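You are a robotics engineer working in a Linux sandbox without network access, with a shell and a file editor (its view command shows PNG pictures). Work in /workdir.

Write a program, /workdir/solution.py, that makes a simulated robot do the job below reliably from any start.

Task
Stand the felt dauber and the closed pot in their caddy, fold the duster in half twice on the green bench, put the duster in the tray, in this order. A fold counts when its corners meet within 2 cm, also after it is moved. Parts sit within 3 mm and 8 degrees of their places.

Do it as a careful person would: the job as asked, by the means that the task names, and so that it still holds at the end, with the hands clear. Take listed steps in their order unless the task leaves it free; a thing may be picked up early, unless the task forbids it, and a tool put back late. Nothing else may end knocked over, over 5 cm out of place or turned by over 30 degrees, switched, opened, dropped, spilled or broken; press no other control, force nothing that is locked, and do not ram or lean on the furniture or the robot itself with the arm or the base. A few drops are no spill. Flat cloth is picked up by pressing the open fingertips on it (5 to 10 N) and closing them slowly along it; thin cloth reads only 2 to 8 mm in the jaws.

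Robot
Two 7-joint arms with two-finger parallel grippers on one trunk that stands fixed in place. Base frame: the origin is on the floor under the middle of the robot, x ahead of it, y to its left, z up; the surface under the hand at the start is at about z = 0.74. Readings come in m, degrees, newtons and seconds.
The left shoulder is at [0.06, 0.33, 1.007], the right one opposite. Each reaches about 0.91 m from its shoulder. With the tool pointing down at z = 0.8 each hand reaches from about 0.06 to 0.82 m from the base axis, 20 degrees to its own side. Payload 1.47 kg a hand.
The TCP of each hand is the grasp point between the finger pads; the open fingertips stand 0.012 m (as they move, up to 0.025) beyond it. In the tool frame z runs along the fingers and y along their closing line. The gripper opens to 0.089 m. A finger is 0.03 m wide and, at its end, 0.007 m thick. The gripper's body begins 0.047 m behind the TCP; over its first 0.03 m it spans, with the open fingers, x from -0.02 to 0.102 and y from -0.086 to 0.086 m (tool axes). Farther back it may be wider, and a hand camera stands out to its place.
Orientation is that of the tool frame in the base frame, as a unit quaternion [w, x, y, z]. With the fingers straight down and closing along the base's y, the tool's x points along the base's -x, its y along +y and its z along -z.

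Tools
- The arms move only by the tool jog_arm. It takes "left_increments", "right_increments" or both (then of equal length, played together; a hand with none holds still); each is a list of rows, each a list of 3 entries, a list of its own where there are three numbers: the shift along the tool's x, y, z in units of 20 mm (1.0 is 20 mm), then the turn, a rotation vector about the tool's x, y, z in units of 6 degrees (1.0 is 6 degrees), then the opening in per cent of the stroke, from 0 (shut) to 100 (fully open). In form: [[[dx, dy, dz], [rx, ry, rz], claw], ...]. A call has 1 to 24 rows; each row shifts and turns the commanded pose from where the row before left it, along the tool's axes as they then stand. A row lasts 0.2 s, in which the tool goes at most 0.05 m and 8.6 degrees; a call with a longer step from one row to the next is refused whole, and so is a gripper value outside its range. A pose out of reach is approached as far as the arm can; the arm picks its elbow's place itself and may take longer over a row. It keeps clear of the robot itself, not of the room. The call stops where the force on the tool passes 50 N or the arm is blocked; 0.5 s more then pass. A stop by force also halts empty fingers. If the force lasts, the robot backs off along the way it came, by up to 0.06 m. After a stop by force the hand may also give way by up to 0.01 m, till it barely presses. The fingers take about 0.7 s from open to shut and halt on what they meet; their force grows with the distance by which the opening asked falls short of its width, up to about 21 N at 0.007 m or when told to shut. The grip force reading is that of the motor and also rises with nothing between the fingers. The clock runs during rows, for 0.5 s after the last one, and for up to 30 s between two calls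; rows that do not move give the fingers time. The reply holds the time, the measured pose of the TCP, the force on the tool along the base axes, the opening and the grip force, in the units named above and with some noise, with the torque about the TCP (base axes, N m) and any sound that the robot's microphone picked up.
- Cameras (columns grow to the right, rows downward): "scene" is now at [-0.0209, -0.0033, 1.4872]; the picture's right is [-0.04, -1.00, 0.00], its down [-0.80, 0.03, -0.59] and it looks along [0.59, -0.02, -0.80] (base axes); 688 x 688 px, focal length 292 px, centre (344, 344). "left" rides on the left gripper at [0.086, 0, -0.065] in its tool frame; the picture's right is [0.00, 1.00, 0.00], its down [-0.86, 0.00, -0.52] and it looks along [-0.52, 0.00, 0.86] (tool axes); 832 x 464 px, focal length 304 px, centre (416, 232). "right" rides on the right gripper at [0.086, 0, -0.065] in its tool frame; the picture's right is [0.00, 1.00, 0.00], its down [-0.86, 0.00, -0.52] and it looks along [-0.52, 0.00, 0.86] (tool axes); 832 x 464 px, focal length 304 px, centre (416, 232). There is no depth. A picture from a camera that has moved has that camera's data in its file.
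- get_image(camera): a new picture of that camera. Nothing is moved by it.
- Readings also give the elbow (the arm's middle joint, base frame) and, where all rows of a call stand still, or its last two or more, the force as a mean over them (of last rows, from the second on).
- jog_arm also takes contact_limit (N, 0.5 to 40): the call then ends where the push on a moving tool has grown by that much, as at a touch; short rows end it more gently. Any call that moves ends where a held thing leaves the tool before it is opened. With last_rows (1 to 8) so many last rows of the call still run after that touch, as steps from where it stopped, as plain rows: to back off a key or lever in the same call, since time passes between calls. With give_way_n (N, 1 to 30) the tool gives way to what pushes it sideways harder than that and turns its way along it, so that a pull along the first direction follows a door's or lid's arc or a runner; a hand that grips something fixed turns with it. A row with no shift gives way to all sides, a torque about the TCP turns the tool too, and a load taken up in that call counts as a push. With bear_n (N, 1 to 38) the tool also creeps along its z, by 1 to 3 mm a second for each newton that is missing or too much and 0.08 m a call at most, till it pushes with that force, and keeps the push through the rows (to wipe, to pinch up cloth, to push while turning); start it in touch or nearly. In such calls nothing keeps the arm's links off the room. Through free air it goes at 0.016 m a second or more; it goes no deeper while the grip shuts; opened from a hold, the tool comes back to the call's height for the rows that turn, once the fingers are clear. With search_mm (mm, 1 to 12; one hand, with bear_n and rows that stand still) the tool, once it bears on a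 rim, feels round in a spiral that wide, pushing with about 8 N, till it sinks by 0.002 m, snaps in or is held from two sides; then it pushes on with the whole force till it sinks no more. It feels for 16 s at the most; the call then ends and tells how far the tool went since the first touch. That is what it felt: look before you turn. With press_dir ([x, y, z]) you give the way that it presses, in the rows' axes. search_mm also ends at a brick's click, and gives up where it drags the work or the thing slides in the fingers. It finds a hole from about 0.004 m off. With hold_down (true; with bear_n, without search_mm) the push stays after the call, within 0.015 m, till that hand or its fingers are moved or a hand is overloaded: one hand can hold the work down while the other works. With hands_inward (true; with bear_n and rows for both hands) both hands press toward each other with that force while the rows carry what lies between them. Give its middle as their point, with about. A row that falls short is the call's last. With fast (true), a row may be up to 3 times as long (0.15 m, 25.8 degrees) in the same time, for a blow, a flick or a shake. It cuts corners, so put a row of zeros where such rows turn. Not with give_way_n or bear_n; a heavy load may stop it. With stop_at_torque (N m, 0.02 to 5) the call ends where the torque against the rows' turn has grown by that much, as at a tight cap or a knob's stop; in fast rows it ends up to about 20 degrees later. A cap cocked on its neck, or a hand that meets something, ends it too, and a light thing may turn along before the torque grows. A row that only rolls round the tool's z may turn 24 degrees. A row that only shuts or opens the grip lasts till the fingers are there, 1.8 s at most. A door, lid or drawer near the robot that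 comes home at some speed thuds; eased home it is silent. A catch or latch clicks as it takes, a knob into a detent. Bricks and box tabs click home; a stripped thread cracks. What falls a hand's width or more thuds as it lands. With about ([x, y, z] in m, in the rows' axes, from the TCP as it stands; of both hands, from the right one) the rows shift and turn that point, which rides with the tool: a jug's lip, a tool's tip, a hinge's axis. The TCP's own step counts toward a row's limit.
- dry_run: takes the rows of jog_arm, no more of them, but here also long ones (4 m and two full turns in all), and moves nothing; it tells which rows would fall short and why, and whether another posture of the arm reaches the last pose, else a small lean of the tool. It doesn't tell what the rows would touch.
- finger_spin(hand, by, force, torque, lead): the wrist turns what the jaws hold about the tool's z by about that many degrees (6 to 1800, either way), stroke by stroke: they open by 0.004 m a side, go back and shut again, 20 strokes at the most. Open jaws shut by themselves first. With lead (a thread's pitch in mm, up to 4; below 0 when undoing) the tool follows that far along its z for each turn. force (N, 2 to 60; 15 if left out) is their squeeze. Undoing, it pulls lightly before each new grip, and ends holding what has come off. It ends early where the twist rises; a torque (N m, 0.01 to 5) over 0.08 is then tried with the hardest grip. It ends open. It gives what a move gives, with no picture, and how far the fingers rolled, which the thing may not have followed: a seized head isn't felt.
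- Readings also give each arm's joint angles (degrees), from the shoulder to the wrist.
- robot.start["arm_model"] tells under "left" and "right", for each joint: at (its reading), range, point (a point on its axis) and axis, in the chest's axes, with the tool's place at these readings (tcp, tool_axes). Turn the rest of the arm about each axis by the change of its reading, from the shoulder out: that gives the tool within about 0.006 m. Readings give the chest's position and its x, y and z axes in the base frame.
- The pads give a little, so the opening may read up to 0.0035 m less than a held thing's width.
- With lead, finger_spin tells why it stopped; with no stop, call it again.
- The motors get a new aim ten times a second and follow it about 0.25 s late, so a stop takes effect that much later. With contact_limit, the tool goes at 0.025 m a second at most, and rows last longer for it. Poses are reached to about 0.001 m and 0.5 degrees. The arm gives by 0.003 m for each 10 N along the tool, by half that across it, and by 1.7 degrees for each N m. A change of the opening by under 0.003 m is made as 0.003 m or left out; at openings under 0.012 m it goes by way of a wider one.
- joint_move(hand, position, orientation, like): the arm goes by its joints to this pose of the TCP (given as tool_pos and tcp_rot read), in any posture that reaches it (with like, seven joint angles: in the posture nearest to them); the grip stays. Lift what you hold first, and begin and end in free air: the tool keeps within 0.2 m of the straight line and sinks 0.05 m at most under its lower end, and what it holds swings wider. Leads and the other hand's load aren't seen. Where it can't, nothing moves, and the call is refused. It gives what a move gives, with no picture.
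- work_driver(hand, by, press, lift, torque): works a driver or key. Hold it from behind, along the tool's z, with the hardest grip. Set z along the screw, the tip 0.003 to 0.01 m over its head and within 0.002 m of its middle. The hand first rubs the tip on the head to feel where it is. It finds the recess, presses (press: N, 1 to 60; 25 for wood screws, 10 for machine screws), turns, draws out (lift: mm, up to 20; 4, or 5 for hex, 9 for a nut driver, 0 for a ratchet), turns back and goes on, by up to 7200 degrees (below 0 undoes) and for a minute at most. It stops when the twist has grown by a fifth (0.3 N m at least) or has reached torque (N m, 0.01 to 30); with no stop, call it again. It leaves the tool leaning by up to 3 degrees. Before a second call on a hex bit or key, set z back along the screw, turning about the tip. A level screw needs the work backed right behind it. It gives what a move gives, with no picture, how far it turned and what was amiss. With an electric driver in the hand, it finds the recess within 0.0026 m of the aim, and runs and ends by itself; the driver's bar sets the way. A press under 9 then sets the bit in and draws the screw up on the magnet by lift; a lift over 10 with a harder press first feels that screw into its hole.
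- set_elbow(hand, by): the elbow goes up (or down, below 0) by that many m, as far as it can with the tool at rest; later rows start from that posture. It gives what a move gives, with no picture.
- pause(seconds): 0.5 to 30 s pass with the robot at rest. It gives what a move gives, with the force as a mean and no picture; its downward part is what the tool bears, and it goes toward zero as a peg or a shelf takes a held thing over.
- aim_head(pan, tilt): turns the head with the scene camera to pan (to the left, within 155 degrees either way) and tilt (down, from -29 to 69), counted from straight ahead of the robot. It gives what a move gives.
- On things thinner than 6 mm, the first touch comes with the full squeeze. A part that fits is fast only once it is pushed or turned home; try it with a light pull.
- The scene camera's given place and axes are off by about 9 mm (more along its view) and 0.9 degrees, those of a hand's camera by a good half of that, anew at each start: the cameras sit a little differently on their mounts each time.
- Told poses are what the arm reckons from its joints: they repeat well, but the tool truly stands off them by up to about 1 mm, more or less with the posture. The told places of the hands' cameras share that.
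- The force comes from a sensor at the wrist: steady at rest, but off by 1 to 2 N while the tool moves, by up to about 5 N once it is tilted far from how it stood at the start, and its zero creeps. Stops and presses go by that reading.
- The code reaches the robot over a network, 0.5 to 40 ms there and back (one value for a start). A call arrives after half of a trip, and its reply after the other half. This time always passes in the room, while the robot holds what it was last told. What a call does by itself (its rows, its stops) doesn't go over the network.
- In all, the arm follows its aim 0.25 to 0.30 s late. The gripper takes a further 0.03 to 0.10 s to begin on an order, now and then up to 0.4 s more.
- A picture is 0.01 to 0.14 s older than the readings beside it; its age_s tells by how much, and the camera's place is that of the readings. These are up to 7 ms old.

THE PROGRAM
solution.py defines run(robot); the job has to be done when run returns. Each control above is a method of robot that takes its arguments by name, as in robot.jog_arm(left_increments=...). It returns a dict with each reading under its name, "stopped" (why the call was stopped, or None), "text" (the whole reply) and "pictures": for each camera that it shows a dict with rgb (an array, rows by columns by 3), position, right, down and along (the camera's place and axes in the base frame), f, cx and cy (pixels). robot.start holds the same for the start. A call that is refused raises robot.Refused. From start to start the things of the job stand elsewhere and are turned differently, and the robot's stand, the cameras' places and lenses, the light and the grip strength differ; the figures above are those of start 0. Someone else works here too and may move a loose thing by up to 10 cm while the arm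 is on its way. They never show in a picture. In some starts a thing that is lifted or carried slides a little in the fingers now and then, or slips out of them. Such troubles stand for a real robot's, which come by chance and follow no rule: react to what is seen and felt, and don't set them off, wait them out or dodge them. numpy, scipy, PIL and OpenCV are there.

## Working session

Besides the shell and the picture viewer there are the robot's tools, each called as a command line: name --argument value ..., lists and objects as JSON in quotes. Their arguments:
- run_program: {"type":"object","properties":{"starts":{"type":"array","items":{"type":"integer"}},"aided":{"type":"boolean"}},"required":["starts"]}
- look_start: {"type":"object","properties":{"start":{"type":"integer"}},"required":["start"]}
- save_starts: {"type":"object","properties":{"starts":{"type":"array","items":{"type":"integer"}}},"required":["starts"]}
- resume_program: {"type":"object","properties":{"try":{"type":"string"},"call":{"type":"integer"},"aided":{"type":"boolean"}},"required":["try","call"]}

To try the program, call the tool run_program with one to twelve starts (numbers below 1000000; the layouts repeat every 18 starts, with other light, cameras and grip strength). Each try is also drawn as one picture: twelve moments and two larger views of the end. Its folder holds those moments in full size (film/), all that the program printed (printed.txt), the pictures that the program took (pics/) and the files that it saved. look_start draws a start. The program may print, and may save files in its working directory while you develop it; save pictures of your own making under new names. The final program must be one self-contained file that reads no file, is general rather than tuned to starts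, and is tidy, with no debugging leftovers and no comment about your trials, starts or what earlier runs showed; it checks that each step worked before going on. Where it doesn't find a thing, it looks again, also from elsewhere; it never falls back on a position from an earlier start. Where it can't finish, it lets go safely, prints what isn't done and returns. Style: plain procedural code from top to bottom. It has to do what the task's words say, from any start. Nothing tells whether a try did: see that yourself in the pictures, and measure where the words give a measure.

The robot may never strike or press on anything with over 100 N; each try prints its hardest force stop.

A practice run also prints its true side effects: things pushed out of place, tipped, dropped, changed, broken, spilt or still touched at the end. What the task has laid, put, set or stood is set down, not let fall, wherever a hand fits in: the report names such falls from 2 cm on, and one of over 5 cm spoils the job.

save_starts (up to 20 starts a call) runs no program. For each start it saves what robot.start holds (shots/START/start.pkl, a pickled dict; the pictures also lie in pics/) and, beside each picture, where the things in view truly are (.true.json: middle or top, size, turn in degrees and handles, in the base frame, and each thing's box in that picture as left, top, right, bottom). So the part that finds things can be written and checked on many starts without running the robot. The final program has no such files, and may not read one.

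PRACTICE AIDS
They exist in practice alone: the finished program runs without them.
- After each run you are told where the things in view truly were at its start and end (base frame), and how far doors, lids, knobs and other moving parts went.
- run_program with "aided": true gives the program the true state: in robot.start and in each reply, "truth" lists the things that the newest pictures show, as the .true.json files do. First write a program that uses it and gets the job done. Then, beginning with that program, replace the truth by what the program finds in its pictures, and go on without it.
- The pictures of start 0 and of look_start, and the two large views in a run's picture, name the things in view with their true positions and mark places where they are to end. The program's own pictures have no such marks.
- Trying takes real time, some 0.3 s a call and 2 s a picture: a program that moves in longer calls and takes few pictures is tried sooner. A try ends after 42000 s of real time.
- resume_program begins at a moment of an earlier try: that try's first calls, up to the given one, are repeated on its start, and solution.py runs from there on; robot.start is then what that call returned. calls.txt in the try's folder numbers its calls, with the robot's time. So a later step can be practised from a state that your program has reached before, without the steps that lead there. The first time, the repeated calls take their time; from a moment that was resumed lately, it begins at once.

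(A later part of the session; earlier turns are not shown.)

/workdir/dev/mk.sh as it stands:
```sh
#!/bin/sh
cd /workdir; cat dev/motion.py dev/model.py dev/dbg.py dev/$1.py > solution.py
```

View /workdir/dev/v.jpg

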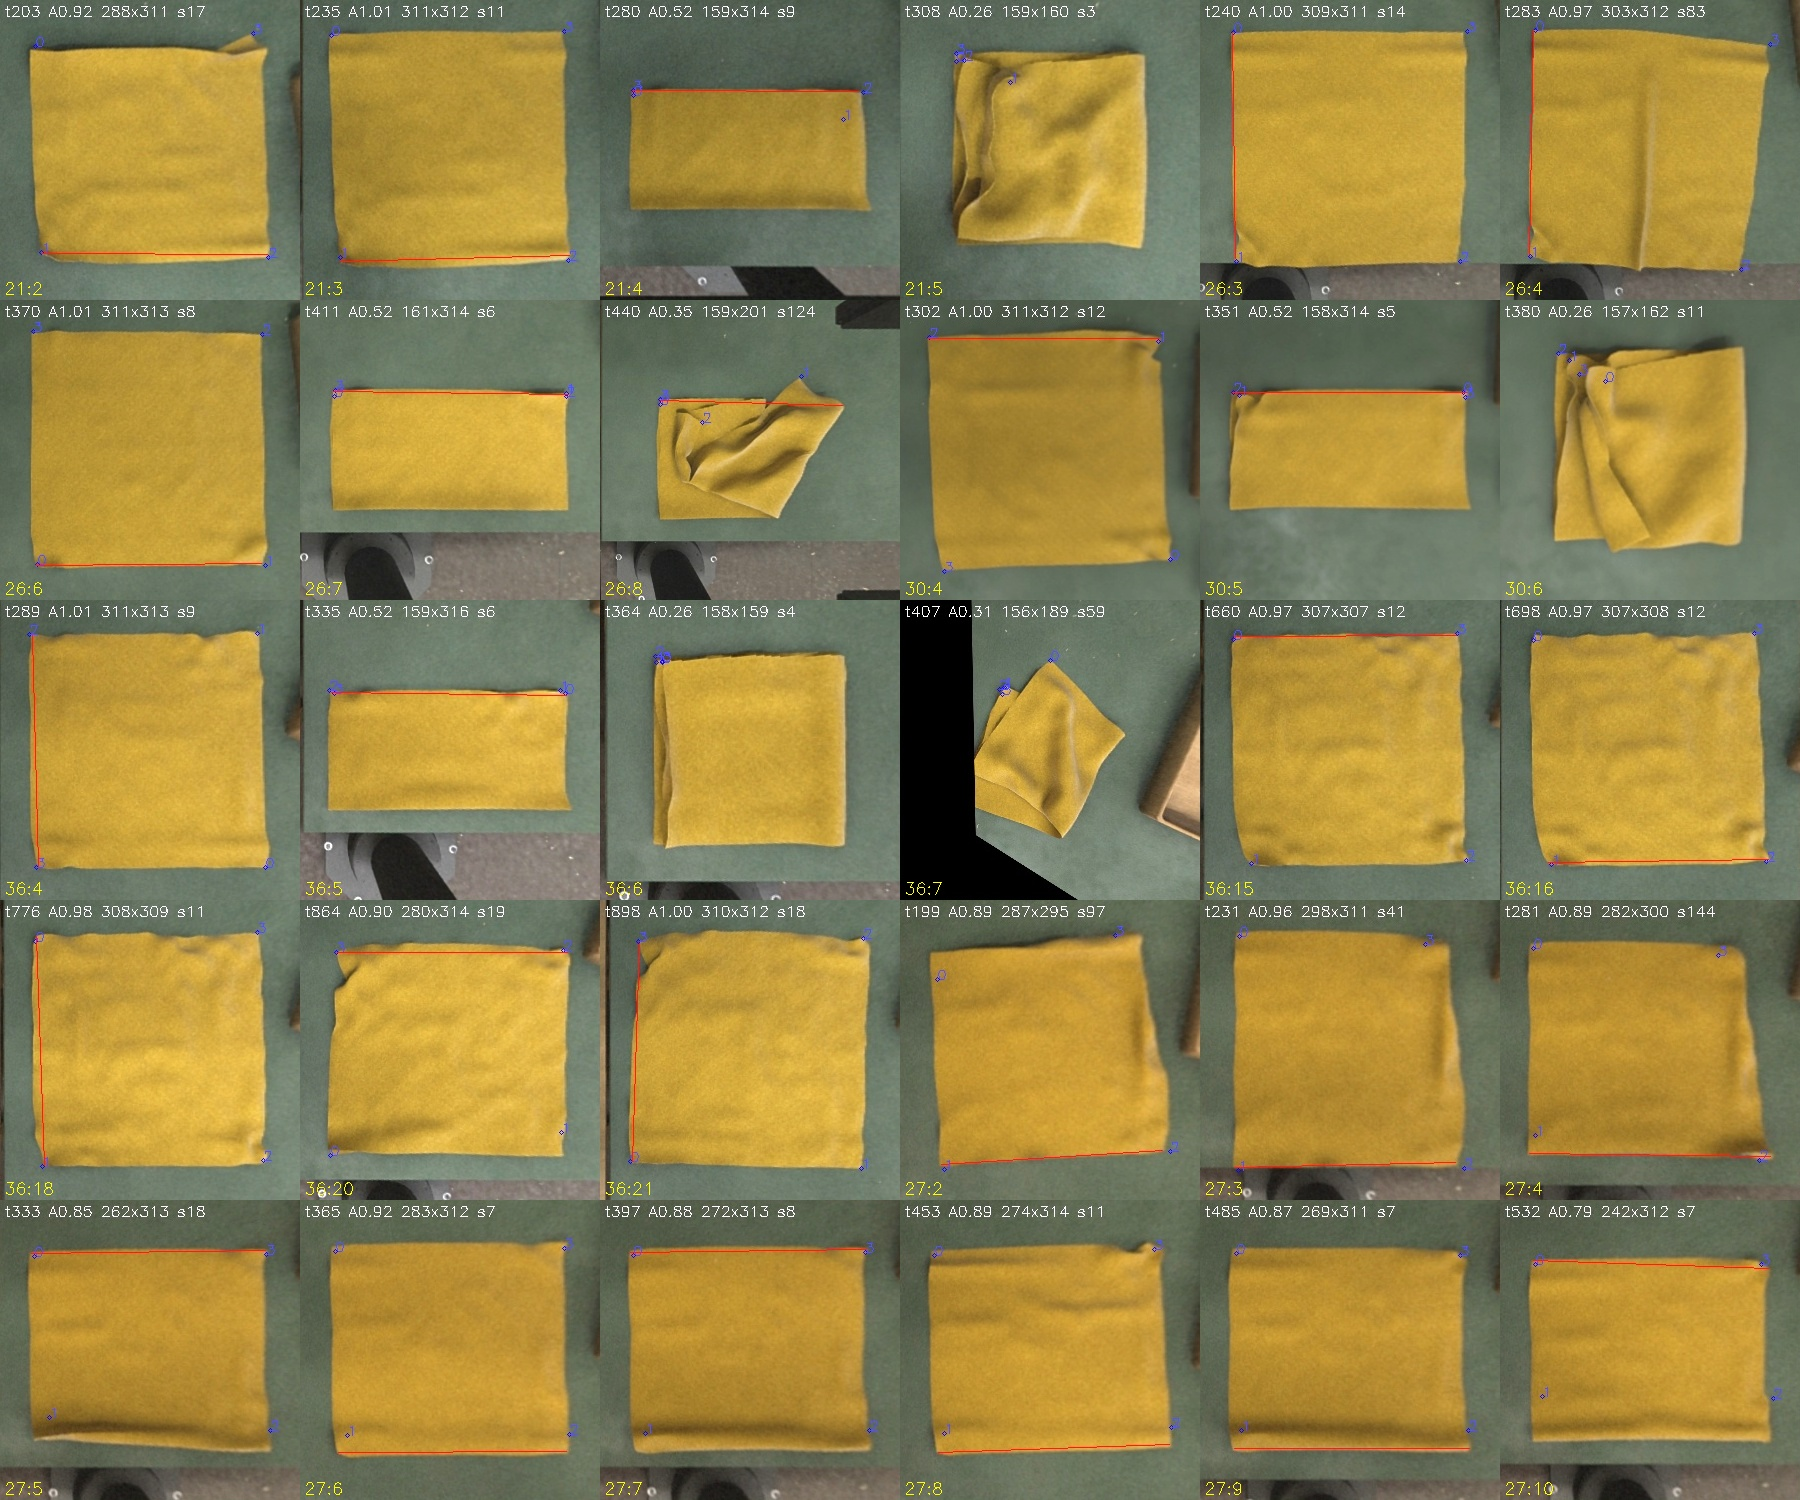

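```bash
cd /workdir/src; cat a_motion.py d_cloth.py e_main.py
```

```text
"""Stands the dauber and the closed pot in their caddy, folds the duster twice and lays it in the tray.

A pose is [x, y, z, yaw, lean x, lean y, opening]: the TCP in metres, the turn of the hand about the upright
and the lean of its fingertips in degrees, and the opening in per cent.
"""
import cv2
import numpy as np
from scipy.ndimage import gaussian_filter1d, minimum_filter1d
from scipy.optimize import least_squares
from scipy.spatial.transform import Rotation as Rot

BENCH = 0.74     # height of the bench
TIP = 0.025      # from the TCP to the tips of the shut fingers
STROKE = 0.0888  # full opening of the fingers
SIDE = {'left': 1, 'right': -1}
OTHER = {'left': 'right', 'right': 'left'}
S = {}    # the robot, its last reply and what has been measured
AIM = {}  # the commanded pose of each hand
AT = {}   # where each rigid thing was last seen


def heading(degrees):
    return np.array([np.cos(np.radians(degrees)), np.sin(np.radians(degrees))])


def bearing(vector):
    return np.degrees(np.arctan2(vector[1], vector[0]))


def length(vector):
    return np.linalg.norm(vector, axis=-1)


def unit(vector):
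    return vector / max(length(vector), 1e-9)


def left_of(vector):
    return np.array([-vector[1], vector[0]])


def nearest(angle, wanted, period=360):
    return wanted + (angle - wanted + period / 2) % period - period / 2


# ---------------------------------------------------------------- moving

def pos(hand):
    return np.array(S['reply'][hand + '_tool_pos'], float)


def width(hand):
    return S['reply'][hand + '_grip_width']


def load(hand):
    """The force and the torque on the tool."""
    return np.array([S['reply'][hand + '_force'], S['reply'][hand + '_torque']])


def frame(pose):
    """The tool's axes in a pose."""
    lean = Rot.from_rotvec(np.radians([pose[5], -pose[4], 0]))
    return (lean * Rot.from_euler('z', pose[3], degrees=True)).as_matrix() @ np.diag([-1., 1, -1])


def measured(hand):
    """The pose that the readings tell."""
    w, x, y, z = S['reply'][hand + '_tcp_rot']
    axes = Rot.from_quat([x, y, z, w]).as_matrix()
    lean = np.degrees(np.arccos(np.clip(-axes[2, 2], -1, 1))) * unit(axes[:2, 2])
    upright = Rot.from_rotvec(np.radians([-lean[1], lean[0], 0])).as_matrix() @ axes
    return np.r_[pos(hand), nearest(bearing(-upright[:, 0]), AIM[hand][3]), lean, AIM[hand][6]]


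def pose_of(hand, xy=None, z=None, yaw=None, lean=None, grip=None):
    """The hand's commanded pose with some entries changed."""
    pose = AIM[hand].copy()
    for value, entry in ((xy, slice(0, 2)), (z, 2), (yaw, 3), (lean, slice(4, 6)), (grip, 6)):
        if value is not None:
            pose[entry] = value
    return pose


def shoulder(hand):
    return S['chest'] + S['model'][hand]['point'][0]


def wrist_ray(hand, pose):
    return pose[:3] - 0.247 * frame(pose)[:, 2] - shoulder(hand)


def in_reach(hand, pose):
    return 0.235 < length(wrist_ray(hand, pose)) < 0.705


def leaned(hand, pose, line=None):
    """The pose with as much added lean as brings it within reach; if a line is given, along that line only."""
    pose, away = pose.copy(), unit((pose[:3] - shoulder(hand))[:2])
    if line is not None:
        away = line * np.sign(line @ away)
    while not in_reach(hand, pose) and length(pose[4:6]) < 45:
        pose[4:6] += away * np.sign(length(wrist_ray(hand, pose)) - 0.5)
    return pose


def forward(hand, joints):
    """Elbow, TCP and tool axes at these joint angles."""
    model = S['model'][hand]
    turns = Rot.from_rotvec(np.array(model['axis']) * np.radians(joints - model['at'])[:, None]).as_matrix()
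    axes, shift, points = np.eye(3), S['chest'], []
    for turn, point in zip(turns, np.array(model['point'])):
        points.append(axes @ point + shift)
        shift = shift + axes @ (point - turn @ point)
        axes = axes @ turn
    return points[3], axes @ model['tcp'] + shift, axes @ np.array(model['tool_axes']).T


def posture(hand, pose):
    """Joint angles that reach the pose with the elbow swung outward, or None."""
    side, wanted, ray = SIDE[hand], frame(pose), unit(wrist_ray(hand, pose))
    outward = unit(side * np.cross([0, 0, 1], ray))
    normal = heading(-30) @ [outward, side * np.cross(ray, outward)]

    def miss(joints):
        elbow, tcp, axes = forward(hand, joints)
        return np.r_[tcp - pose[:3], 0.3 * Rot.from_matrix(wanted.T @ axes).as_rotvec(), 0.05 * (elbow - shoulder(hand)) @ normal]

    limits = np.array(S['model'][hand]['range']) + [6, -6]
    limits[1, 0] = 0
    guess = [-side * bearing(ray) - 60, 40, 70, 120, -35, 55, side * (pose[3] - bearing(ray)) - 155]
    solved = least_squares(miss, np.clip(guess, limits[:, 0] + 1, limits[:, 1] - 1), bounds=limits.T, x_scale=50, max_nfev=60)
    return solved.x if length(solved.fun[:6]) < 0.001 else None


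def swing(hand, pose):
    """Moves by the joints into a roomy posture. True if that was possible."""
    joints = posture(hand, pose)
    if joints is None:
        return False
    x, y, z, w = Rot.from_matrix(frame(pose)).as_quat()
    try:
        S['reply'] = S['robot'].joint_move(hand=hand, position=pose[:3].tolist(), orientation=[w, x, y, z], like=joints.tolist())
    except S['robot'].Refused:
        return False
    AIM[hand] = np.r_[pose[:6], AIM[hand][6]]
    if S['reply']['stopped']:
        AIM[hand] = measured(hand)
    return not S['reply']['stopped']


def play(paths, **options):
    """Runs equally long lists of poses, one row each. True if they were run to the end."""
    for first in range(0, len(next(iter(paths.values()))), 24):
        rows = {hand + '_increments': [] for hand in paths}
        for hand, poses in paths.items():
            for pose in poses[first:first + 24]:
                back = frame(AIM[hand]).T
                shift = back @ (pose[:3] - AIM[hand][:3]) / 0.02
                turn = np.degrees(Rot.from_matrix(back @ frame(pose)).as_rotvec()) / 6
                rows[hand + '_increments'].append([shift.tolist(), turn.tolist(), float(np.clip(pose[6], 0, 100))])
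                AIM[hand] = pose
        S['reply'] = S['robot'].jog_arm(**rows, **options)
        cut = S['reply']['stopped'] or 'out of reach' in S['reply']['text']
        for hand in paths:
            if cut or 'bear_n' in options or length(pos(hand) - AIM[hand][:3]) > 0.015:
                AIM[hand] = measured(hand)
        if cut:
            return False
    return True


def travel(ways, step=0.035, rest=0, **options):
    """Takes one hand, or both in step, through their lists of poses."""
    paths = {hand: [AIM[hand]] for hand in ways}
    for goals in zip(*ways.values()):
        changes = [goal - paths[hand][-1] for hand, goal in zip(ways, goals)]
        count = max(max(length(d[:3]) / step, (abs(d[3]) + length(d[4:6])) / 8, 1) for d in changes)
        for hand, goal in zip(ways, goals):
            paths[hand] += list(np.linspace(paths[hand][-1], goal, int(np.ceil(count - 1e-6)) + 1)[1:])
    return play({hand: path[1:] + [path[-1]] * rest for hand, path in paths.items()}, **options)


def move(hand, xy=None, z=None, yaw=None, lean=None, grip=None, **options):
    return travel({hand: [pose_of(hand, xy, z, yaw, lean, grip)]}, **options)


def rise(hand, z):
    """Lifts a hand that is lower than z. A stop that letting go has caused is passed over."""
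    for _ in range(2):
        if AIM[hand][2] < z - 0.005:
            travel({hand: [leaned(hand, pose_of(hand, z=z))]})


def hover(hand, xy, z, yaw, grip=None, lean=(0, 0)):
    """Takes an empty hand over everything on the bench to a pose. True if it got there."""
    goal = leaned(hand, pose_of(hand, xy, z, yaw, lean, grip))
    far = length(goal[:2] - AIM[hand][:2]) > 0.2 or abs(yaw - AIM[hand][3]) > 40
    level = max(z, 0.98 if far else 0.85)
    rise(hand, level)
    above = leaned(hand, pose_of(hand, xy, level, yaw, lean, grip))
    if far:
        swing(hand, above)
    return travel({hand: [above, goal]}) or travel({hand: [above, goal]})


def park(hand):
    """Takes a hand out of the other one's way."""
    spot = np.array([0.42, SIDE[hand] * 0.56])
    if length(AIM[hand][:2] - spot) > 0.02:
        hover(hand, spot, 1.06, 270 if hand == 'left' else -150, 100)


# ---------------------------------------------------------------- seeing the duster

EDGE = 0.31   # the duster's side
BLUR = 0.004  # by how much cloth looks wider than it is


def area(outline):
    return np.sum(outline[:, 0] * np.roll(outline[:, 1], -1) - outline[:, 1] * np.roll(outline[:, 0], -1)) / 2


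def mark_out():
    """Finds the middle of the free patch of bench between its left edge and the rigid things."""
    near, left = S['corner']
    right = others()[:, 1].max() + 0.005
    S['patch'] = np.array([max(near + 0.025, 0.32) + EDGE / 2, min((left + right) / 2, right + 0.19, left - 0.165)])


def trace_duster(view, centre, z):
    """The duster's outline at height z, as points 1 mm apart that run anticlockwise, or None."""
    colour, grid = chart(view, view['colour'], centre, 0.35, z, 0.001)
    (near, left), x, y = S['corner'], grid[..., 0], grid[..., 1]
    green = (x > near + 0.01) & (y < left - 0.01) & (y > others()[:, 1].max() + 0.01)
    yellow = np.where(green, colour[..., 0] - colour[..., 1] > 0.42, colour[..., 1] < -0.33) & (y < left + 0.06)
    yellow = cv2.morphologyEx(yellow.astype(np.uint8), cv2.MORPH_OPEN, np.ones((3, 3), np.uint8))
    contours = [c for c in cv2.findContours(yellow, cv2.RETR_EXTERNAL, cv2.CHAIN_APPROX_NONE)[0] if cv2.contourArea(c) > 5000]
    if not contours:
        return None
    columns, rows = max(contours, key=cv2.contourArea)[:, 0].T
    points = gaussian_filter1d(grid[rows, columns, :2], 1.5, axis=0, mode='wrap')
    run = np.r_[0, np.cumsum(length(np.diff(points, axis=0)))]
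    points = np.stack([np.interp(np.arange(0, run[-1], 0.001), run, axis) for axis in points.T], 1)
    return points if area(points) > 0 else points[::-1]


def see_duster(centre, z=1.12):
    """Looks for the duster, first round centre, till all of it is in view. Its outline, or None."""
    spots = [S['patch'], AT['tray'][:2], AT['caddy'][:2]]
    for _ in range(5):
        hand = 'left' if centre[1] > S['patch'][1] - 0.15 else 'right'
        park(OTHER[hand])
        hover(hand, centre + [0, 0.4 * (z - 0.895)], z, 180 * SIDE[hand] + 90, 100)
        view = S['view'] = look(hand)
        outline = trace_duster(view, centre, BENCH + 0.002)
        if outline is None:
            centre, spots, z = spots[0], spots[1:] + spots[:1], 1.12
            continue
        rows = project(view, np.c_[outline, np.full(len(outline), BENCH)])[:, 1]
        if 3 < rows.min() and rows.max() < 320:
            break
        centre, z = (outline.min(0) + outline.max(0)) / 2 + [0, 0.03 if rows.min() <= 3 else -0.03], 1.12
    return outline


def vertices(outline):
    """The outline's sharp points: their numbers, the angles there and the directions that halve them."""
    ahead, behind = (bearing((np.roll(outline, k, 0) - outline).T) for k in (-25, 25))
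    angle = (behind - ahead) % 360
    sharp = np.flatnonzero((angle == minimum_filter1d(angle, 41, mode='wrap')) & (angle < 150))
    return [(i, angle[i], heading(ahead[i] + angle[i] / 2)) for i in sharp]


def cramped(spot):
    return length(others()[:, :2] - spot).min() < 0.035


def by_hand(a, b):
    """Two spots in the order left hand, right hand."""
    return (a, b) if heading(60) @ (a - b) > 0 else (b, a)


def strain(hand, spot, line=None):
    """By how many degrees the hand has to lean to reach a spot on the bench."""
    return length(leaned(hand, pose_of(hand, spot, BENCH + TIP, 0, (0, 0)), line)[4:6])


def best_edge(outline):
    """The two vertices, in anticlockwise order, that look most like the ends of one of the duster's edges, or None."""
    choices = [(6, None)]
    points = [v for v in vertices(outline) if not cramped(outline[v[0]] + 0.03 * v[2])]
    for a in points:
        for b in points:
            ends, chord = outline[[a[0], b[0]]], outline[b[0]] - outline[a[0]]
            if 0.2 < length(chord) < EDGE + 0.05:
                between = np.roll(outline, -a[0], 0)[:(b[0] - a[0]) % len(outline)]
                bulge = abs((between - ends[0]) @ left_of(unit(chord))).max()
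                flaw = abs(length(chord) - EDGE) / 0.03 + (abs(a[1] - 92) + abs(b[1] - 92)) / 30 + bulge / 0.02
                flaw += sum(map(strain, SIDE, by_hand(*ends))) / 8 + 0.7 * left_of(unit(chord)) @ S['trailing']
                flaw += 1.5 * sum(length(ends - tried).max() < 0.04 for tried in S['in vain'])
                choices.append((flaw, (a, b)))
    return min(choices, key=lambda choice: choice[0])[1]


def sides_of(outline):
    """The middles of the four sides of a duster that lies as a rectangle, anticlockwise, and how far its outline strays from them."""
    box = cv2.boxPoints(cv2.minAreaRect((outline * 1000).astype(np.float32))).astype(float) / 1000
    box = box if area(box) > 0 else box[::-1]
    middles, stray = [], 0
    for a, b in zip(box, np.roll(box, -1, 0)):
        along, inward = (outline - (a + b) / 2) @ unit(b - a), (outline - a) @ left_of(unit(b - a))
        side = (abs(along) < length(b - a) / 2 - 0.02) & (inward < np.ptp(inward) / 2)
        middles.append((a + b) / 2 + np.median(inward[side]) * left_of(unit(b - a)))
        stray = max(stray, np.ptp(inward[side]))
    return np.array(middles), stray


def side_facing(outline, way):
    """The middle of the side that faces this way, and the direction from there into the duster."""
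    middles = sides_of(outline)[0]
    side = np.argmax(middles @ way)
    return middles[side], unit(middles[side - 2] - middles[side])


def lies_as(outline, long, short, slack):
    """True if the outline is a rectangle of about these measures."""
    middles, stray = sides_of(outline)
    measures = np.sort(length(middles[:2] - middles[2:])) - BLUR
    return stray < 2 * slack and (abs(measures - [short, long]) < slack).all()


# ---------------------------------------------------------------- touching the duster

def has_cloth(hand):
    return 0.0008 <= width(hand) < 0.03


def share(gap):
    return gap / STROKE * 100


def tips_at(hand, spot, height, lean=(0, 0), yaw=None, grip=None):
    """The pose that has the shut fingertips at this height over a spot."""
    pose = pose_of(hand, spot, BENCH + height + TIP, yaw, lean, grip)
    pose[:3] = np.r_[spot, BENCH + height] - TIP * frame(leaned(hand, pose))[:, 2]
    return leaned(hand, pose)


def straddle(hand, spot, along, gap):
    """Brings the fingers over a spot, level with each other and a gap apart along a direction."""
    park(OTHER[hand])
    yaw = nearest(bearing(along) + 90, 180 * SIDE[hand], 180)
    return hover(hand, spot, 0.85, yaw, share(gap), leaned(hand, pose_of(hand, spot, 0.86, yaw, (0, 0)), left_of(along))[4:6])


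def touch(hands):
    """Lowers the fingertips till they touch. Gives the loads that were felt just before."""
< truncated lines 360-400 >
...003)
    play(drawn_to(np.linspace(0.016, span, 5)))
    rise(hand, 0.86)
    return False


def release(hands, opening=30):
    """Opens the fingers where they are and lifts them clear."""
    travel({hand: [pose_of(hand, grip=opening)] for hand in hands}, rest=1)
    for hand in hands:
        rise(hand, 0.86)


def drape(hand, end, way):
    """Lowers cloth that hangs from one hand along a slope, so that it trails behind the hand, and lets go."""
    steps = ((-0.2, AIM[hand][2]), (-0.12, min(AIM[hand][2], 0.92)), (0, BENCH + 0.035))
    for _ in range(2):
        if travel({hand: [leaned(hand, pose_of(hand, end + s * way, z, lean=(0, 0))) for s, z in steps]}, 0.025) or not has_cloth(hand):
            break
    release([hand])
    S['trailing'] = np.zeros(2)


def abandon():
    """After a grip is lost: lays down on the patch what a hand still holds."""
    keeper = next((hand for hand in SIDE if has_cloth(hand) and AIM[hand][2] > 0.8), None)
    release([hand for hand in SIDE if hand != keeper])
    if keeper:
        park(OTHER[keeper])
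        drape(keeper, S['patch'] - [0.11, 0], heading(180))


def pair_turn():
    return nearest(bearing(AIM['left'] - AIM['right']), 60)


def hover_pair(a, b, opening):
    """Brings the hands over two spots, with their fingers closing across the line between them. True if they got there."""
    a, b = by_hand(a, b)
    turn = nearest(bearing(a - b), 60)
    return (hover('left', a, 0.85, turn + 180, opening) and hover('right', b - [0, 0.15], 0.85, turn - 180, opening)
            and hover('right', b, 0.85, AIM['right'][3]))


def carry_pair(steps, span=None, step=0.025, **options):
    """Moves both hands as one through steps of (middle, z, turn, opening); a z of None keeps the height. True if they got through."""
    span, now = span or length((AIM['left'] - AIM['right'])[:2]), pair_turn()
    return travel({hand: [leaned(hand, pose_of(hand, middle + side * span / 2 * heading(turn), z, AIM[hand][3] + turn - now, (0, 0), grip))
                          for middle, z, turn, grip in steps] for hand, side in SIDE.items()}, step, **options)


def lift_pair(first, spot, z):
    """Lifts the cloth to the first height, then on to z over a spot, with the hands side by side."""
    middle, turn = (AIM['left'] + AIM['right'])[:2] / 2, pair_turn()
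    steps = [(middle + t * (spot - middle), first + (z - first) * min(1.5 * t, 1), turn + t * (90 - turn), 0) for t in np.linspace(0, 1, 7)]
    return carry_pair(steps + steps[-1:] * 3) and all(map(has_cloth, SIDE))


def stretch():
    """Draws the hands apart till the cloth between them is taut. The span to go on with, or None if a hand has lost it."""
    travel({hand: [pose_of(hand, (AIM[hand][0], S['patch'][1] + side * 0.2))] for hand, side in SIDE.items()}, 0.005, contact_limit=2.5)
    return length((pos('left') - pos('right'))[:2]) - 0.007 if all(map(has_cloth, SIDE)) else None


# ---------------------------------------------------------------- spreading the duster

def shake_out(outline):
    """Lifts the duster by one vertex, so that it falls open, and lays it on the patch."""
    spots = [outline[i] + 0.025 * halving for i, _, halving in sorted(vertices(outline), key=lambda v: v[1])]
    spot = next((spot for spot in spots if not cramped(spot)), outline.mean(0))
    hand = min(SIDE, key=lambda hand: length(spot - shoulder(hand)[:2]))
    park(OTHER[hand])
    if not (hover(hand, spot, 0.85, 180 * SIDE[hand], 50) and pinch([hand])):
        return release([hand])
    rise(hand, 1.15)
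    drape(hand, S['patch'] - [0.11, 0], heading(180))


def spread(outline, a, b):
    """Takes the duster by two vertices, stretches it in the air and draws it down flat on the patch."""
    inward = left_of(unit(outline[b[0]] - outline[a[0]]))
    if not (hover_pair(*[outline[i] + 0.029 * halving + 0.005 * inward for i, _, halving in (a, b)], 55) and pinch(SIDE)):
        return release(SIDE)
    way = heading(0 if inward[0] < -0.5 else 180)
    end = np.array([min(S['patch'][0] + 0.22, 0.76) if way[0] > 0 else max(S['corner'][0] + 0.045, 0.3), S['patch'][1]])
    span = lift_pair(0.82, end - 0.3 * way, 1.07) and stretch()
    slope = ((-0.31, 1.05), (-0.28, 1.0), (-0.03, 0.785), (0, 0.769))
    if not (span and carry_pair([(end + s * way, z, 90, 0) for s, z in slope], span)):
        return abandon()
    play({hand: [pose_of(hand, AIM[hand][:2] + 0.024 * part * way, grip=55 * part) for part in np.r_[0, 0, np.linspace(0, 1, 6), 1]] for hand in SIDE})
    release(SIDE, 55)
    S['trailing'] = -way


def unroll(outline, a, b):
    """Slides the duster along by one edge, so that what is tucked under the other comes out. False if there is no room."""
    a, b = outline[a[0]], outline[b[0]]
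    along, inward = unit(b - a), left_of(unit(b - a))
    middle = (a + b) / 2 + 0.05 * inward
    goal = np.array([np.clip(middle[0] - 0.11 * np.sign(inward[0]), max(S['corner'][0] + 0.045, 0.31), 0.76), S['patch'][1]])
    if abs(inward[0]) < 0.7 or (middle - goal) @ inward < 0.055:
        return False
    if hover_pair(middle - 0.11 * along, middle + 0.11 * along, 0):
        touch(SIDE)
        carry_pair([(middle, None, pair_turn(), 0)] * 2 + [(goal, None, 90, 0)], step=0.018, bear_n=3)
    release(SIDE, 0)
    return True


# ---------------------------------------------------------------- folding the duster

def fold_sheet(outline):
    """Lifts the flat duster along a middle line, so that the halves hang together, and lays it down as a strip."""
    middles = sides_of(outline)[0]
    lines = [by_hand(a + 0.018 * unit(b - a), b + 0.018 * unit(a - b)) for a, b in zip(middles[:2], middles[2:])]
    line = min(lines, key=lambda ends: sum(map(strain, SIDE, ends)) - 6 * abs(unit(ends[0] - ends[1])[0]))
    if not (hover_pair(*line, 50) and pinch(SIDE)):
        return release(SIDE)
    way = heading(180)
    end = S['patch'] + 0.14 * way
    span = lift_pair(0.925, end - 0.22 * way, 0.925) and stretch()
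    slope = ((-0.21, 0.905), (-0.17, 0.885), (-0.12, 0.85), (-0.06, 0.8), (-0.02, 0.775), (0, 0.772))
    if not (span and carry_pair([(end + s * way, z, 90, 0) for s, z in slope], span, 0.02)):
        return abandon()
    for _ in range(2):
        if carry_pair([(end + s * way, z, 90, 20) for s, z in ((0, 0.772), (0, 0.776), (0.04, 0.782), (0.04, 0.86))], step=0.02):
            break
    S['trailing'] = -way


def fold_strip(outline):
    """Takes both layers at the strip's right end and carries them over in an arc to its left end."""
    middles = sides_of(outline)[0]
    start, goal = sorted(middles[np.argmax(length(middles[:2] - middles[2:]))::2], key=lambda middle: middle[1])
    way, depth = unit(goal - start), 0.042
    S['crease'] = -way
    if not pinch_edge('left', start, way, depth, 0.0045):
        return
    radius = (length(goal - start) - 0.009) / 2 - depth
    arc = [(radius * (1 - np.cos(a)), radius * np.sin(a), np.interp(a, [1.05, 2.6], [0, 30]), 0) for a in np.radians(np.r_[15:151:15, 162, 172])]
    off = [(2 * radius, 0.014, 30, 25)] * 3 + [(2 * radius + 0.025, 0.053, 30, 25), (2 * radius + 0.025, 0.078, 0, 25)]
    arc, off = ([tips_at('left', start + (depth + s) * way, height + 0.002, -lean * way, grip=grip) for s, height, lean, grip in steps] for steps in (arc, off))
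    if travel({'left': arc}, 0.02) and not travel({'left': off}, 0.02):
        travel({'left': off[2:]}, 0.02)
    release(['left'])


def pat(hand, outline):
    """Presses down the open side of the folded duster, which the grip has bent up."""
    edge, inward = side_facing(outline, -S['crease'])
    for aside in (0, 0.055):
        if straddle(hand, edge + 0.02 * inward + aside * left_of(inward), left_of(inward), 0):
            touch([hand])
            play({hand: [AIM[hand]] * 6}, bear_n=15)
    rise(hand, 0.86)


def is_square(outline):
    return outline is not None and lies_as(outline, EDGE / 2, EDGE / 2, 0.012)


def fold_duster():
    """Spreads the duster and folds it twice, starting over where a step has gone wrong. Its outline when folded, or None."""
    folds, S['trailing'], S['in vain'], last, slides = 0, np.zeros(2), [], None, 0
    for _ in range(20):
        outline = see_duster(S['patch'] + [-0.06, 0.08], 0.97) if folds == 2 else see_duster(S['patch'])
        if outline is None:
            return None
        if last and area(outline) < min(last[1] + 0.1 * EDGE ** 2, 0.75 * EDGE ** 2) or last and abs(area(outline) - last[1]) < 0.0005:
            S['in vain'].append(last[0])
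        last, edge = None, best_edge(outline)
        if folds == 2 and is_square(outline):
            pat('left', outline)
            return outline
        if folds and lies_as(outline, EDGE, EDGE / 2, 0.008):
            fold_strip(outline)
            folds = 2
        elif lies_as(outline, EDGE, EDGE, 0.011) and area(outline) > 0.98 * EDGE ** 2:
            fold_sheet(outline)
            folds = 1
        elif edge and slides < 2 and area(outline) > 0.76 * EDGE ** 2 and unroll(outline, *edge):
            folds, slides = 0, slides + 1
        elif edge:
            spread(outline, *edge)
            folds, slides, last = 0, 0, (outline[[edge[0][0], edge[1][0]]], area(outline))
        else:
            shake_out(outline)
            folds = 0
    return None


# ---------------------------------------------------------------- the duster into the tray

def way_in():
    """The direction along the tray in which the duster goes into it."""
    return heading(nearest(AT['tray'][3], -90, 90))


def doorstep():
    """Where the folded duster is to lie before the tray, and the way that its last crease is to face there."""
    wall, turn = AT['tray'][:2] - 0.11 * way_in(), bearing(way_in())
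    ways = [heading(turn + more) for more in range(0, 31, 5)]
    way = next((way for way in ways if strain('right', wall - 0.09 * way, left_of(way)) < 16), ways[-1])
    return wall - (0.12 + 0.08 * abs(way @ left_of(way_in()))) * way, way


def slide(outline, goal, way):
    """Slides the folded duster to a goal under the fingertips, turning its last crease to face this way."""
    turn = nearest(bearing(way) - bearing(-side_facing(outline, S['crease'])[1]), 0)
    if straddle('left', sides_of(outline)[0].mean(0), heading(bearing(goal - shoulder('left')[:2]) + 90 - turn), 0.05):
        touch(['left'])
        travel({'left': [AIM['left']] * 2 + [leaned('left', pose_of('left', goal, yaw=AIM['left'][3] + turn, lean=(0, 0)))]}, 0.018, bear_n=4)
        S['crease'] = way
    rise('left', 0.86)


def draw_in(outline):
    """Takes the folded duster by its last crease and draws it low over the rim, so that its layers stay together."""
    edge, inward = side_facing(outline, S['crease'])
    if not pinch_edge('right', edge, inward, 0.05, 0.009):
        return
    way, here, yaw = way_in(), AIM['right'][:2], AIM['right'][3]
    path = [tips_at('right', here, 0.015), tips_at('right', here - 0.02 * inward, 0.065)]
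    yaw += nearest(bearing(way) - bearing(-inward), 0)
    path += [tips_at('right', AT['tray'][:2] + s * way, height, yaw=yaw) for s, height in ((-0.09, 0.065), (-0.04, 0.055), (0, 0.035), (0.055, 0.017))]
    travel({'right': path}, 0.015)
    move('right', grip=25, rest=2)
    move('right', AIM['right'][:2] + 0.015 * way, AIM['right'][2] + 0.04, step=0.015)
    rise('right', 0.86)
    S['crease'] = way


def smooth(outline):
    """Pins the last crease with one finger and strokes the top layer, which the grip has drawn in, out with the other."""
    edge, inward = side_facing(outline, S['crease'])
    pinned = edge + 0.015 * inward - 0.03 * left_of(inward)
    if straddle('right', pinned + 0.009 * inward, inward, 0.058):
        travel({'right': [pose_of('right', z=BENCH + 0.06), pose_of('right', pinned + 0.029 * inward, BENCH + 0.035)]}, 0.012)
        move('right', z=BENCH + 0.008, step=0.005, contact_limit=3)
        play({'right': [AIM['right']] * 3}, bear_n=10)
        play({'right': [pose_of('right', pinned + gap / 2 * inward, grip=share(gap)) for gap in np.r_[np.linspace(0.058, 0.082, 6), 0.082]]}, bear_n=10)
    rise('right', 0.86)


def in_tray(outline):
    return abs((outline - AT['tray'][:2]) @ np.array([way_in(), left_of(way_in())]).T).max() < 0.107


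def see_both(centre):
    """Looks at the duster and finds the tray anew. The duster's outline, or None."""
    outline = see_duster(centre, 0.97)
    tray = find(S['view'], 'tray', AT['tray'], 0.05)
    if tray is None:
        survey(['tray'])
    else:
        AT['tray'] = tray
    return outline


def lay_in_tray(outline):
    """Brings the folded duster into the tray. True if it is seen to lie there, still folded."""
    for _ in range(7):
        goal, way = doorstep()
        edge, inward = side_facing(outline, S['crease'])
        if in_tray(outline):
            for _ in range(2):
                smooth(outline)
                outline = see_duster(AT['tray'][:2], 0.97)
            if is_square(outline):
                pat('right', outline)
            outline = see_duster(AT['tray'][:2], 0.97)
            return is_square(outline) and in_tray(outline)
        if length(edge + EDGE / 4 * inward - goal) < 0.018 and inward @ way < -0.97:
            draw_in(outline)
            outline = see_both(AT['tray'][:2])
        else:
            slide(outline, goal, way)
            outline = see_both(goal + [0, 0.01])
        if not is_square(outline):
            return False
    return False


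# ---------------------------------------------------------------- the job

def begin(robot):
    S.update(robot=robot, reply=robot.start, model=robot.start['arm_model'], chest=np.array(robot.start['chest position']))
    AT.clear()
    for hand, side in SIDE.items():
        picture = robot.start['pictures'][hand]['rgb']
        S[hand + ' mount'], S[hand + ' green'] = find_mount(picture), bench_colour(picture)
        yaw = bearing(pos(hand) - shoulder(hand)) + side * (robot.start[hand + '_joint angles'][6] + 170)
        AIM[hand] = np.array([0, 0, 0, yaw, 0, 0, 100.])
        AIM[hand] = measured(hand)


def do_job():
    """Does the steps in their order. Gives what is not done, or None."""
    hover('left', (0.42, 0.42), 1.08, 270)
    S['corner'] = find_bench(look('left'))
    if not survey(['caddy', 'dauber', 'pot', 'lid', 'tray']):
        return 'nothing is put away, since the caddy, the tray or one of the parts was not found'
    for name in ('dauber', 'pot', 'lid'):
        if not stow(name):
            return f'the {name} is not in its place, and the steps after that are left'
    mark_out()
    for _ in range(3):
        outline = fold_duster()
        if outline is None:
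            return 'the duster is not folded and not in the tray'
        if lay_in_tray(outline):
            return None
    return 'the duster does not lie folded in the tray'


def run(robot):
    begin(robot)
    left_over = do_job()
    for hand in SIDE:
        park(hand)
    print(f'Not done: {left_over}.' if left_over else 'Done.')
```

```bash
cd /workdir/src; cat z_dev.py mk.sh; wc -l *.py; cat ../dev/lg.sh ../dev/x8.py ../dev/resume.py; nproc
```

```text
# ================= development hooks
import functools, builtins, traceback, time
LOG = open('log.txt', 'w')
def log(*a): builtins.print('t%.0f' % S['reply']['time'] if 'reply' in S else '', *a, file=LOG, flush=True)
TN = {'dauber': 'felt dauber', 'lying dauber': 'felt dauber', 'pot': 'turned pot', 'lid': 'turned lid'}
TRUE = {}
def _upd(r):
    t = r.get('truth')
    if isinstance(t, dict): t = t.get('things', t)
    for x in t or []: TRUE[x['name']] = x
def mm(v): return '(' + ' '.join('%.0f' % (1000 * x) for x in v) + ')'
def tpos(name):
    t = TRUE.get(TN.get(name, name))
    return None if t is None else np.array((t.get('centre') or t['top'])[:2])
def tstate(name):
    t = TRUE.get(TN.get(name, name))
    return '' if t is None or 'foot_top_z' not in t else '%s foot %.1f tilt %s' % (mm(t['centre'][:2]), t['foot_top_z'][0] * 1000, t['tilt'])
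def gaps():
    t = TRUE.get('duster')
    if t is None: return ''
    C = np.array(t['own_corners']); d = lambda i, j: np.linalg.norm(C[i] - C[j]) * 1000
    g = sorted([d(0, 1), d(2, 3), d(0, 3), d(1, 2), d(0, 2), d(1, 3)])
    return 'gap %s top %.0f ' % ('%.0f' % g[-1] if g[-1] < 100 else '%.0f,%.0f' % tuple(g[:2]), t['top_z'] * 1000 - 740) + ''.join(mm(c - [0, 0, 0.74]) for c in C)
class Spy:
    def __init__(self, r): self.r = r; self.start = r.start; self.Refused = r.Refused; _upd(r.start)
    def __getattr__(self, k):
        f = getattr(self.r, k)
        def g(**kw):
            try: r = f(**kw)
            except self.Refused as e: log('  REFUSED', k, str(e)[:150]); raise
            _upd(r)
            if k == 'get_image': S['pic'] = r['pictures'][kw['camera']]
            if r.get('stopped') and 'as much as was asked' not in r['stopped']: log('  STOP', k, r['stopped'][:160])
            if 'out of reach' in r.get('text', ''): log('  SHORT', [l[-90:] for l in r['text'].split('\n') if 'out of reach' in l][:1], {h: AIM[h].round(2).tolist() for h in SIDE if h + '_increments' in kw})
            if 'search_mm' in kw: log('  SEARCH from', [mm(pos(h)) for h in SIDE if h + '_increments' in kw])
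            return r
        return g
def hook(name, after):
    if name not in globals(): return
    f = globals()[name]
    @functools.wraps(f)
    def g(*a, **k):
        r = f(*a, **k)
        try: after(r, *a, **k)
        except Exception: log('hook', name, traceback.format_exc()[-300:])
        return r
    globals()[name] = g
def _find(r, view, name, *a, **k):
    t = tpos(name)
    log(' find', name, None if r is None else '%s %.0f sc%.2f err%s' % (mm(r[:2]), r[3], match(view, name, r), mm(r[:2] - t) if t is not None else ''), tstate(name) if r is None or (t is not None and length(r[:2] - t) > 0.004) else '')
hook('find', _find)
hook('swing', lambda r, h, p: r or log('  NOSWING', h, p.round(2).tolist()))
for _n in ('pick', 'carry', 'insert', 'seated'):
    hook(_n, lambda r, h, name, *a, _n=_n: log(_n, h, name, r, mm(pos(h)), 'w%.1f' % (width(h) * 1000), 'F', np.round(S['reply'][h + '_force']).tolist(), tstate(name)))
hook('stow', lambda r, name: log('STOW', name, r))
hook('find_bench', lambda r, v: log('bench', mm(r), mm(np.array(TRUE['green bench']['top'][:2]) + [-0.34, 0.64]) if 'green bench' in TRUE else ''))
import pickle
DBG = []; DATA = []
def tile(im, tag):
    cv2.putText(im, str(tag), (4, 16), 0, 0.5, (255, 255, 255), 1)
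    DBG.append(im)
    r = DBG + [np.zeros_like(im)] * (-len(DBG) % 6)
    cv2.imwrite('dbg.jpg', np.vstack([np.hstack(r[k:k + 6]) for k in range(0, len(r), 6)]))
def _trace(r, view, centre, z):
    if r is None: return log(' trace None')
    c = (r.min(0) + r.max(0)) / 2; half = 0.2 if np.ptp(r, axis=0).max() > 0.22 else 0.125; cell = half / 150
    im = np.ascontiguousarray(chart(view, S['pic']['rgb'], c, half, z, cell)[0][:300, :300][::-1, ::-1, ::-1])
    px = lambda p: tuple(int(round(v)) for v in (299 - (p[:2] - c + half) / cell)[::-1])
    t = TRUE.get('duster')
    for k, q in enumerate(np.array(t['own_corners']) if t else []):
        cv2.circle(im, px(q), 2, (255, 0, 0), 1); cv2.putText(im, str(k), px(q), 0, 0.45, (255, 60, 60), 1)
    S.setdefault('in vain', []); e = best_edge(r)
    if e: cv2.line(im, px(r[e[0][0]]), px(r[e[1][0]]), (0, 0, 255), 1)
    m, stray = sides_of(r)
    txt = 'A%.2f %.0fx%.0f s%.0f' % (area(r) / EDGE ** 2, *(1000 * np.sort(length(m[:2] - m[2:]))), 1000 * stray)
    tile(im, 't%.0f ' % S['reply']['time'] + txt); log('T', txt, gaps() if area(r) < 0.06 and stray < 0.04 else '')
    DATA.append(dict(view={k: view[k] for k in ('at', 'axes')}, rgb=S['pic']['rgb'], outline=r, truth=t, time=S['reply']['time'], green={h: S[h + ' green'] for h in SIDE}, AT=dict(AT), corner=S['corner'], AIM=dict(AIM), S={k: v for k, v in S.items() if k not in ('robot', 'reply', 'pic', 'view')}))
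    pickle.dump(DATA, open('data.pkl', 'wb'))
hook('trace_duster', _trace)
def state(): return ' | '.join('%s w%.1f' % (mm(pos(h)), width(h) * 1000) for h in SIDE)
hook('pinch_edge', lambda r, h, *a: log(' pinch_edge', r, 'w%.1f' % (1000 * width(h)), 'lean', AIM[h][4:6].round(), gaps()))
hook('pinch', lambda r, hands: r or log(' pinch', r, state()))
for _n in ('lift_pair', 'hover_pair', 'straddle', 'abandon', 'drape'):
    hook(_n, lambda r, *a, _n=_n, **k: r or log(' ' + _n, r, state()))
def mark(tag): log('   ', tag, gaps().split('top')[-1])
hook('stretch', lambda r: log('  span', r and round(r * 1000), [round(width(h) * 1000, 1) for h in SIDE]))
for _n in ('spread', 'unroll', 'shake_out', 'fold_sheet', 'fold_strip', 'pat', 'slide', 'draw_in', 'smooth', 'lay_in_tray', 'do_job'):
    hook(_n, lambda r, *a, _n=_n, **k: log(_n.upper(), '' if r is None else r, gaps().split(' top')[0] if _n == 'pat' else ''))
hook('mark_out', lambda r: log('patch', mm(S['patch']), mm(S['corner'])))
_run = run
def run(robot):
    try: _run(Spy(robot))
    except Exception: log(traceback.format_exc()); raise
#!/bin/sh
cd /workdir/src
if [ "$1" = final ]; then cat [a-e]_*.py > ../solution.py; else cat [a-e]_*.py z_*.py $1 > ../solution.py; fi
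python3 -m pyflakes ../solution.py 2>/dev/null || python3 -m py_compile ../solution.py
  211 a_motion.py
  226 b_sight.py
  136 c_parts.py
  468 d_cloth.py
   40 e_main.py
   95 z_dev.py
 1176 total
#!/bin/sh
# lg.sh RUN : cloth part of the logs
for d in /workdir/runs/$1_*; do echo "## ${d##*start}"; grep -v " find \|pick \|carry \|insert \|seated \|bench \|STOW .* True\|SPREAD\|FOLD_\|SEARCH" $d/log.txt | cut -c1-200; done
def experiment():
    o=fold_duster()
    lay_in_tray(o)
# resume.py RUN K EXPERIMENT : builds a solution.py that goes on from the K-th look at the duster
from o2 import *
import pickle,re,os,base64
run_,k,exp=sys.argv[1],int(sys.argv[2]),sys.argv[3]
d='/workdir/runs/'+run_; D=pickle.load(open(d+'/data.pkl','rb'))[k]
if 'S' in D: st=D['S']; aim=D['AIM']
else:
    calib(d); s0,_=load(int(run_.split('start')[1])%18); AT.update(D['AT']); S['corner']=D['corner']; mark_out()
    st={k:v for k,v in S.items() if k!='robot'}; st.update(model=s0['arm_model'],chest=np.array(s0['chest position']),trailing=np.zeros(2))
    aim={'left':np.r_[S['patch']+[0,0.09],1.12,270,0,0,100],'right':np.array([0.42,-0.56,1.06,-150,0,0,100])}
st['in vain']=[]
def plain(v): return {k:plain(x) for k,x in v.items()} if isinstance(v,dict) else ('np',v.tolist()) if isinstance(v,np.ndarray) else v
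code='''
array=np.array
def _un(v): return {k:_un(x) for k,x in v.items()} if isinstance(v,dict) else np.array(v[1]) if isinstance(v,tuple) and v[0]=='np' else v
def _run(robot):
    S.update(_un(%r)); AT.update(_un(%r)); AIM.update(_un(%r)); S['robot']=robot; S['reply']=robot.pause(seconds=0.5)
    experiment()
'''%(plain(st),plain(D['AT']),plain(aim))
open('/workdir/solution.py','w').write(''.join(open(f).read() for f in sorted(glob.glob('/workdir/src/[a-ez]_*.py')))+code+open('/workdir/dev/'+exp).read())
compile(open('/workdir/solution.py').read(),'s','exec')
print([l[:60] for l in open(d+'/calls.txt') if 'get_image' in l and abs(float(re.findall(r'[\d.]+',l)[1])-D['time'])<1.5])
2
```

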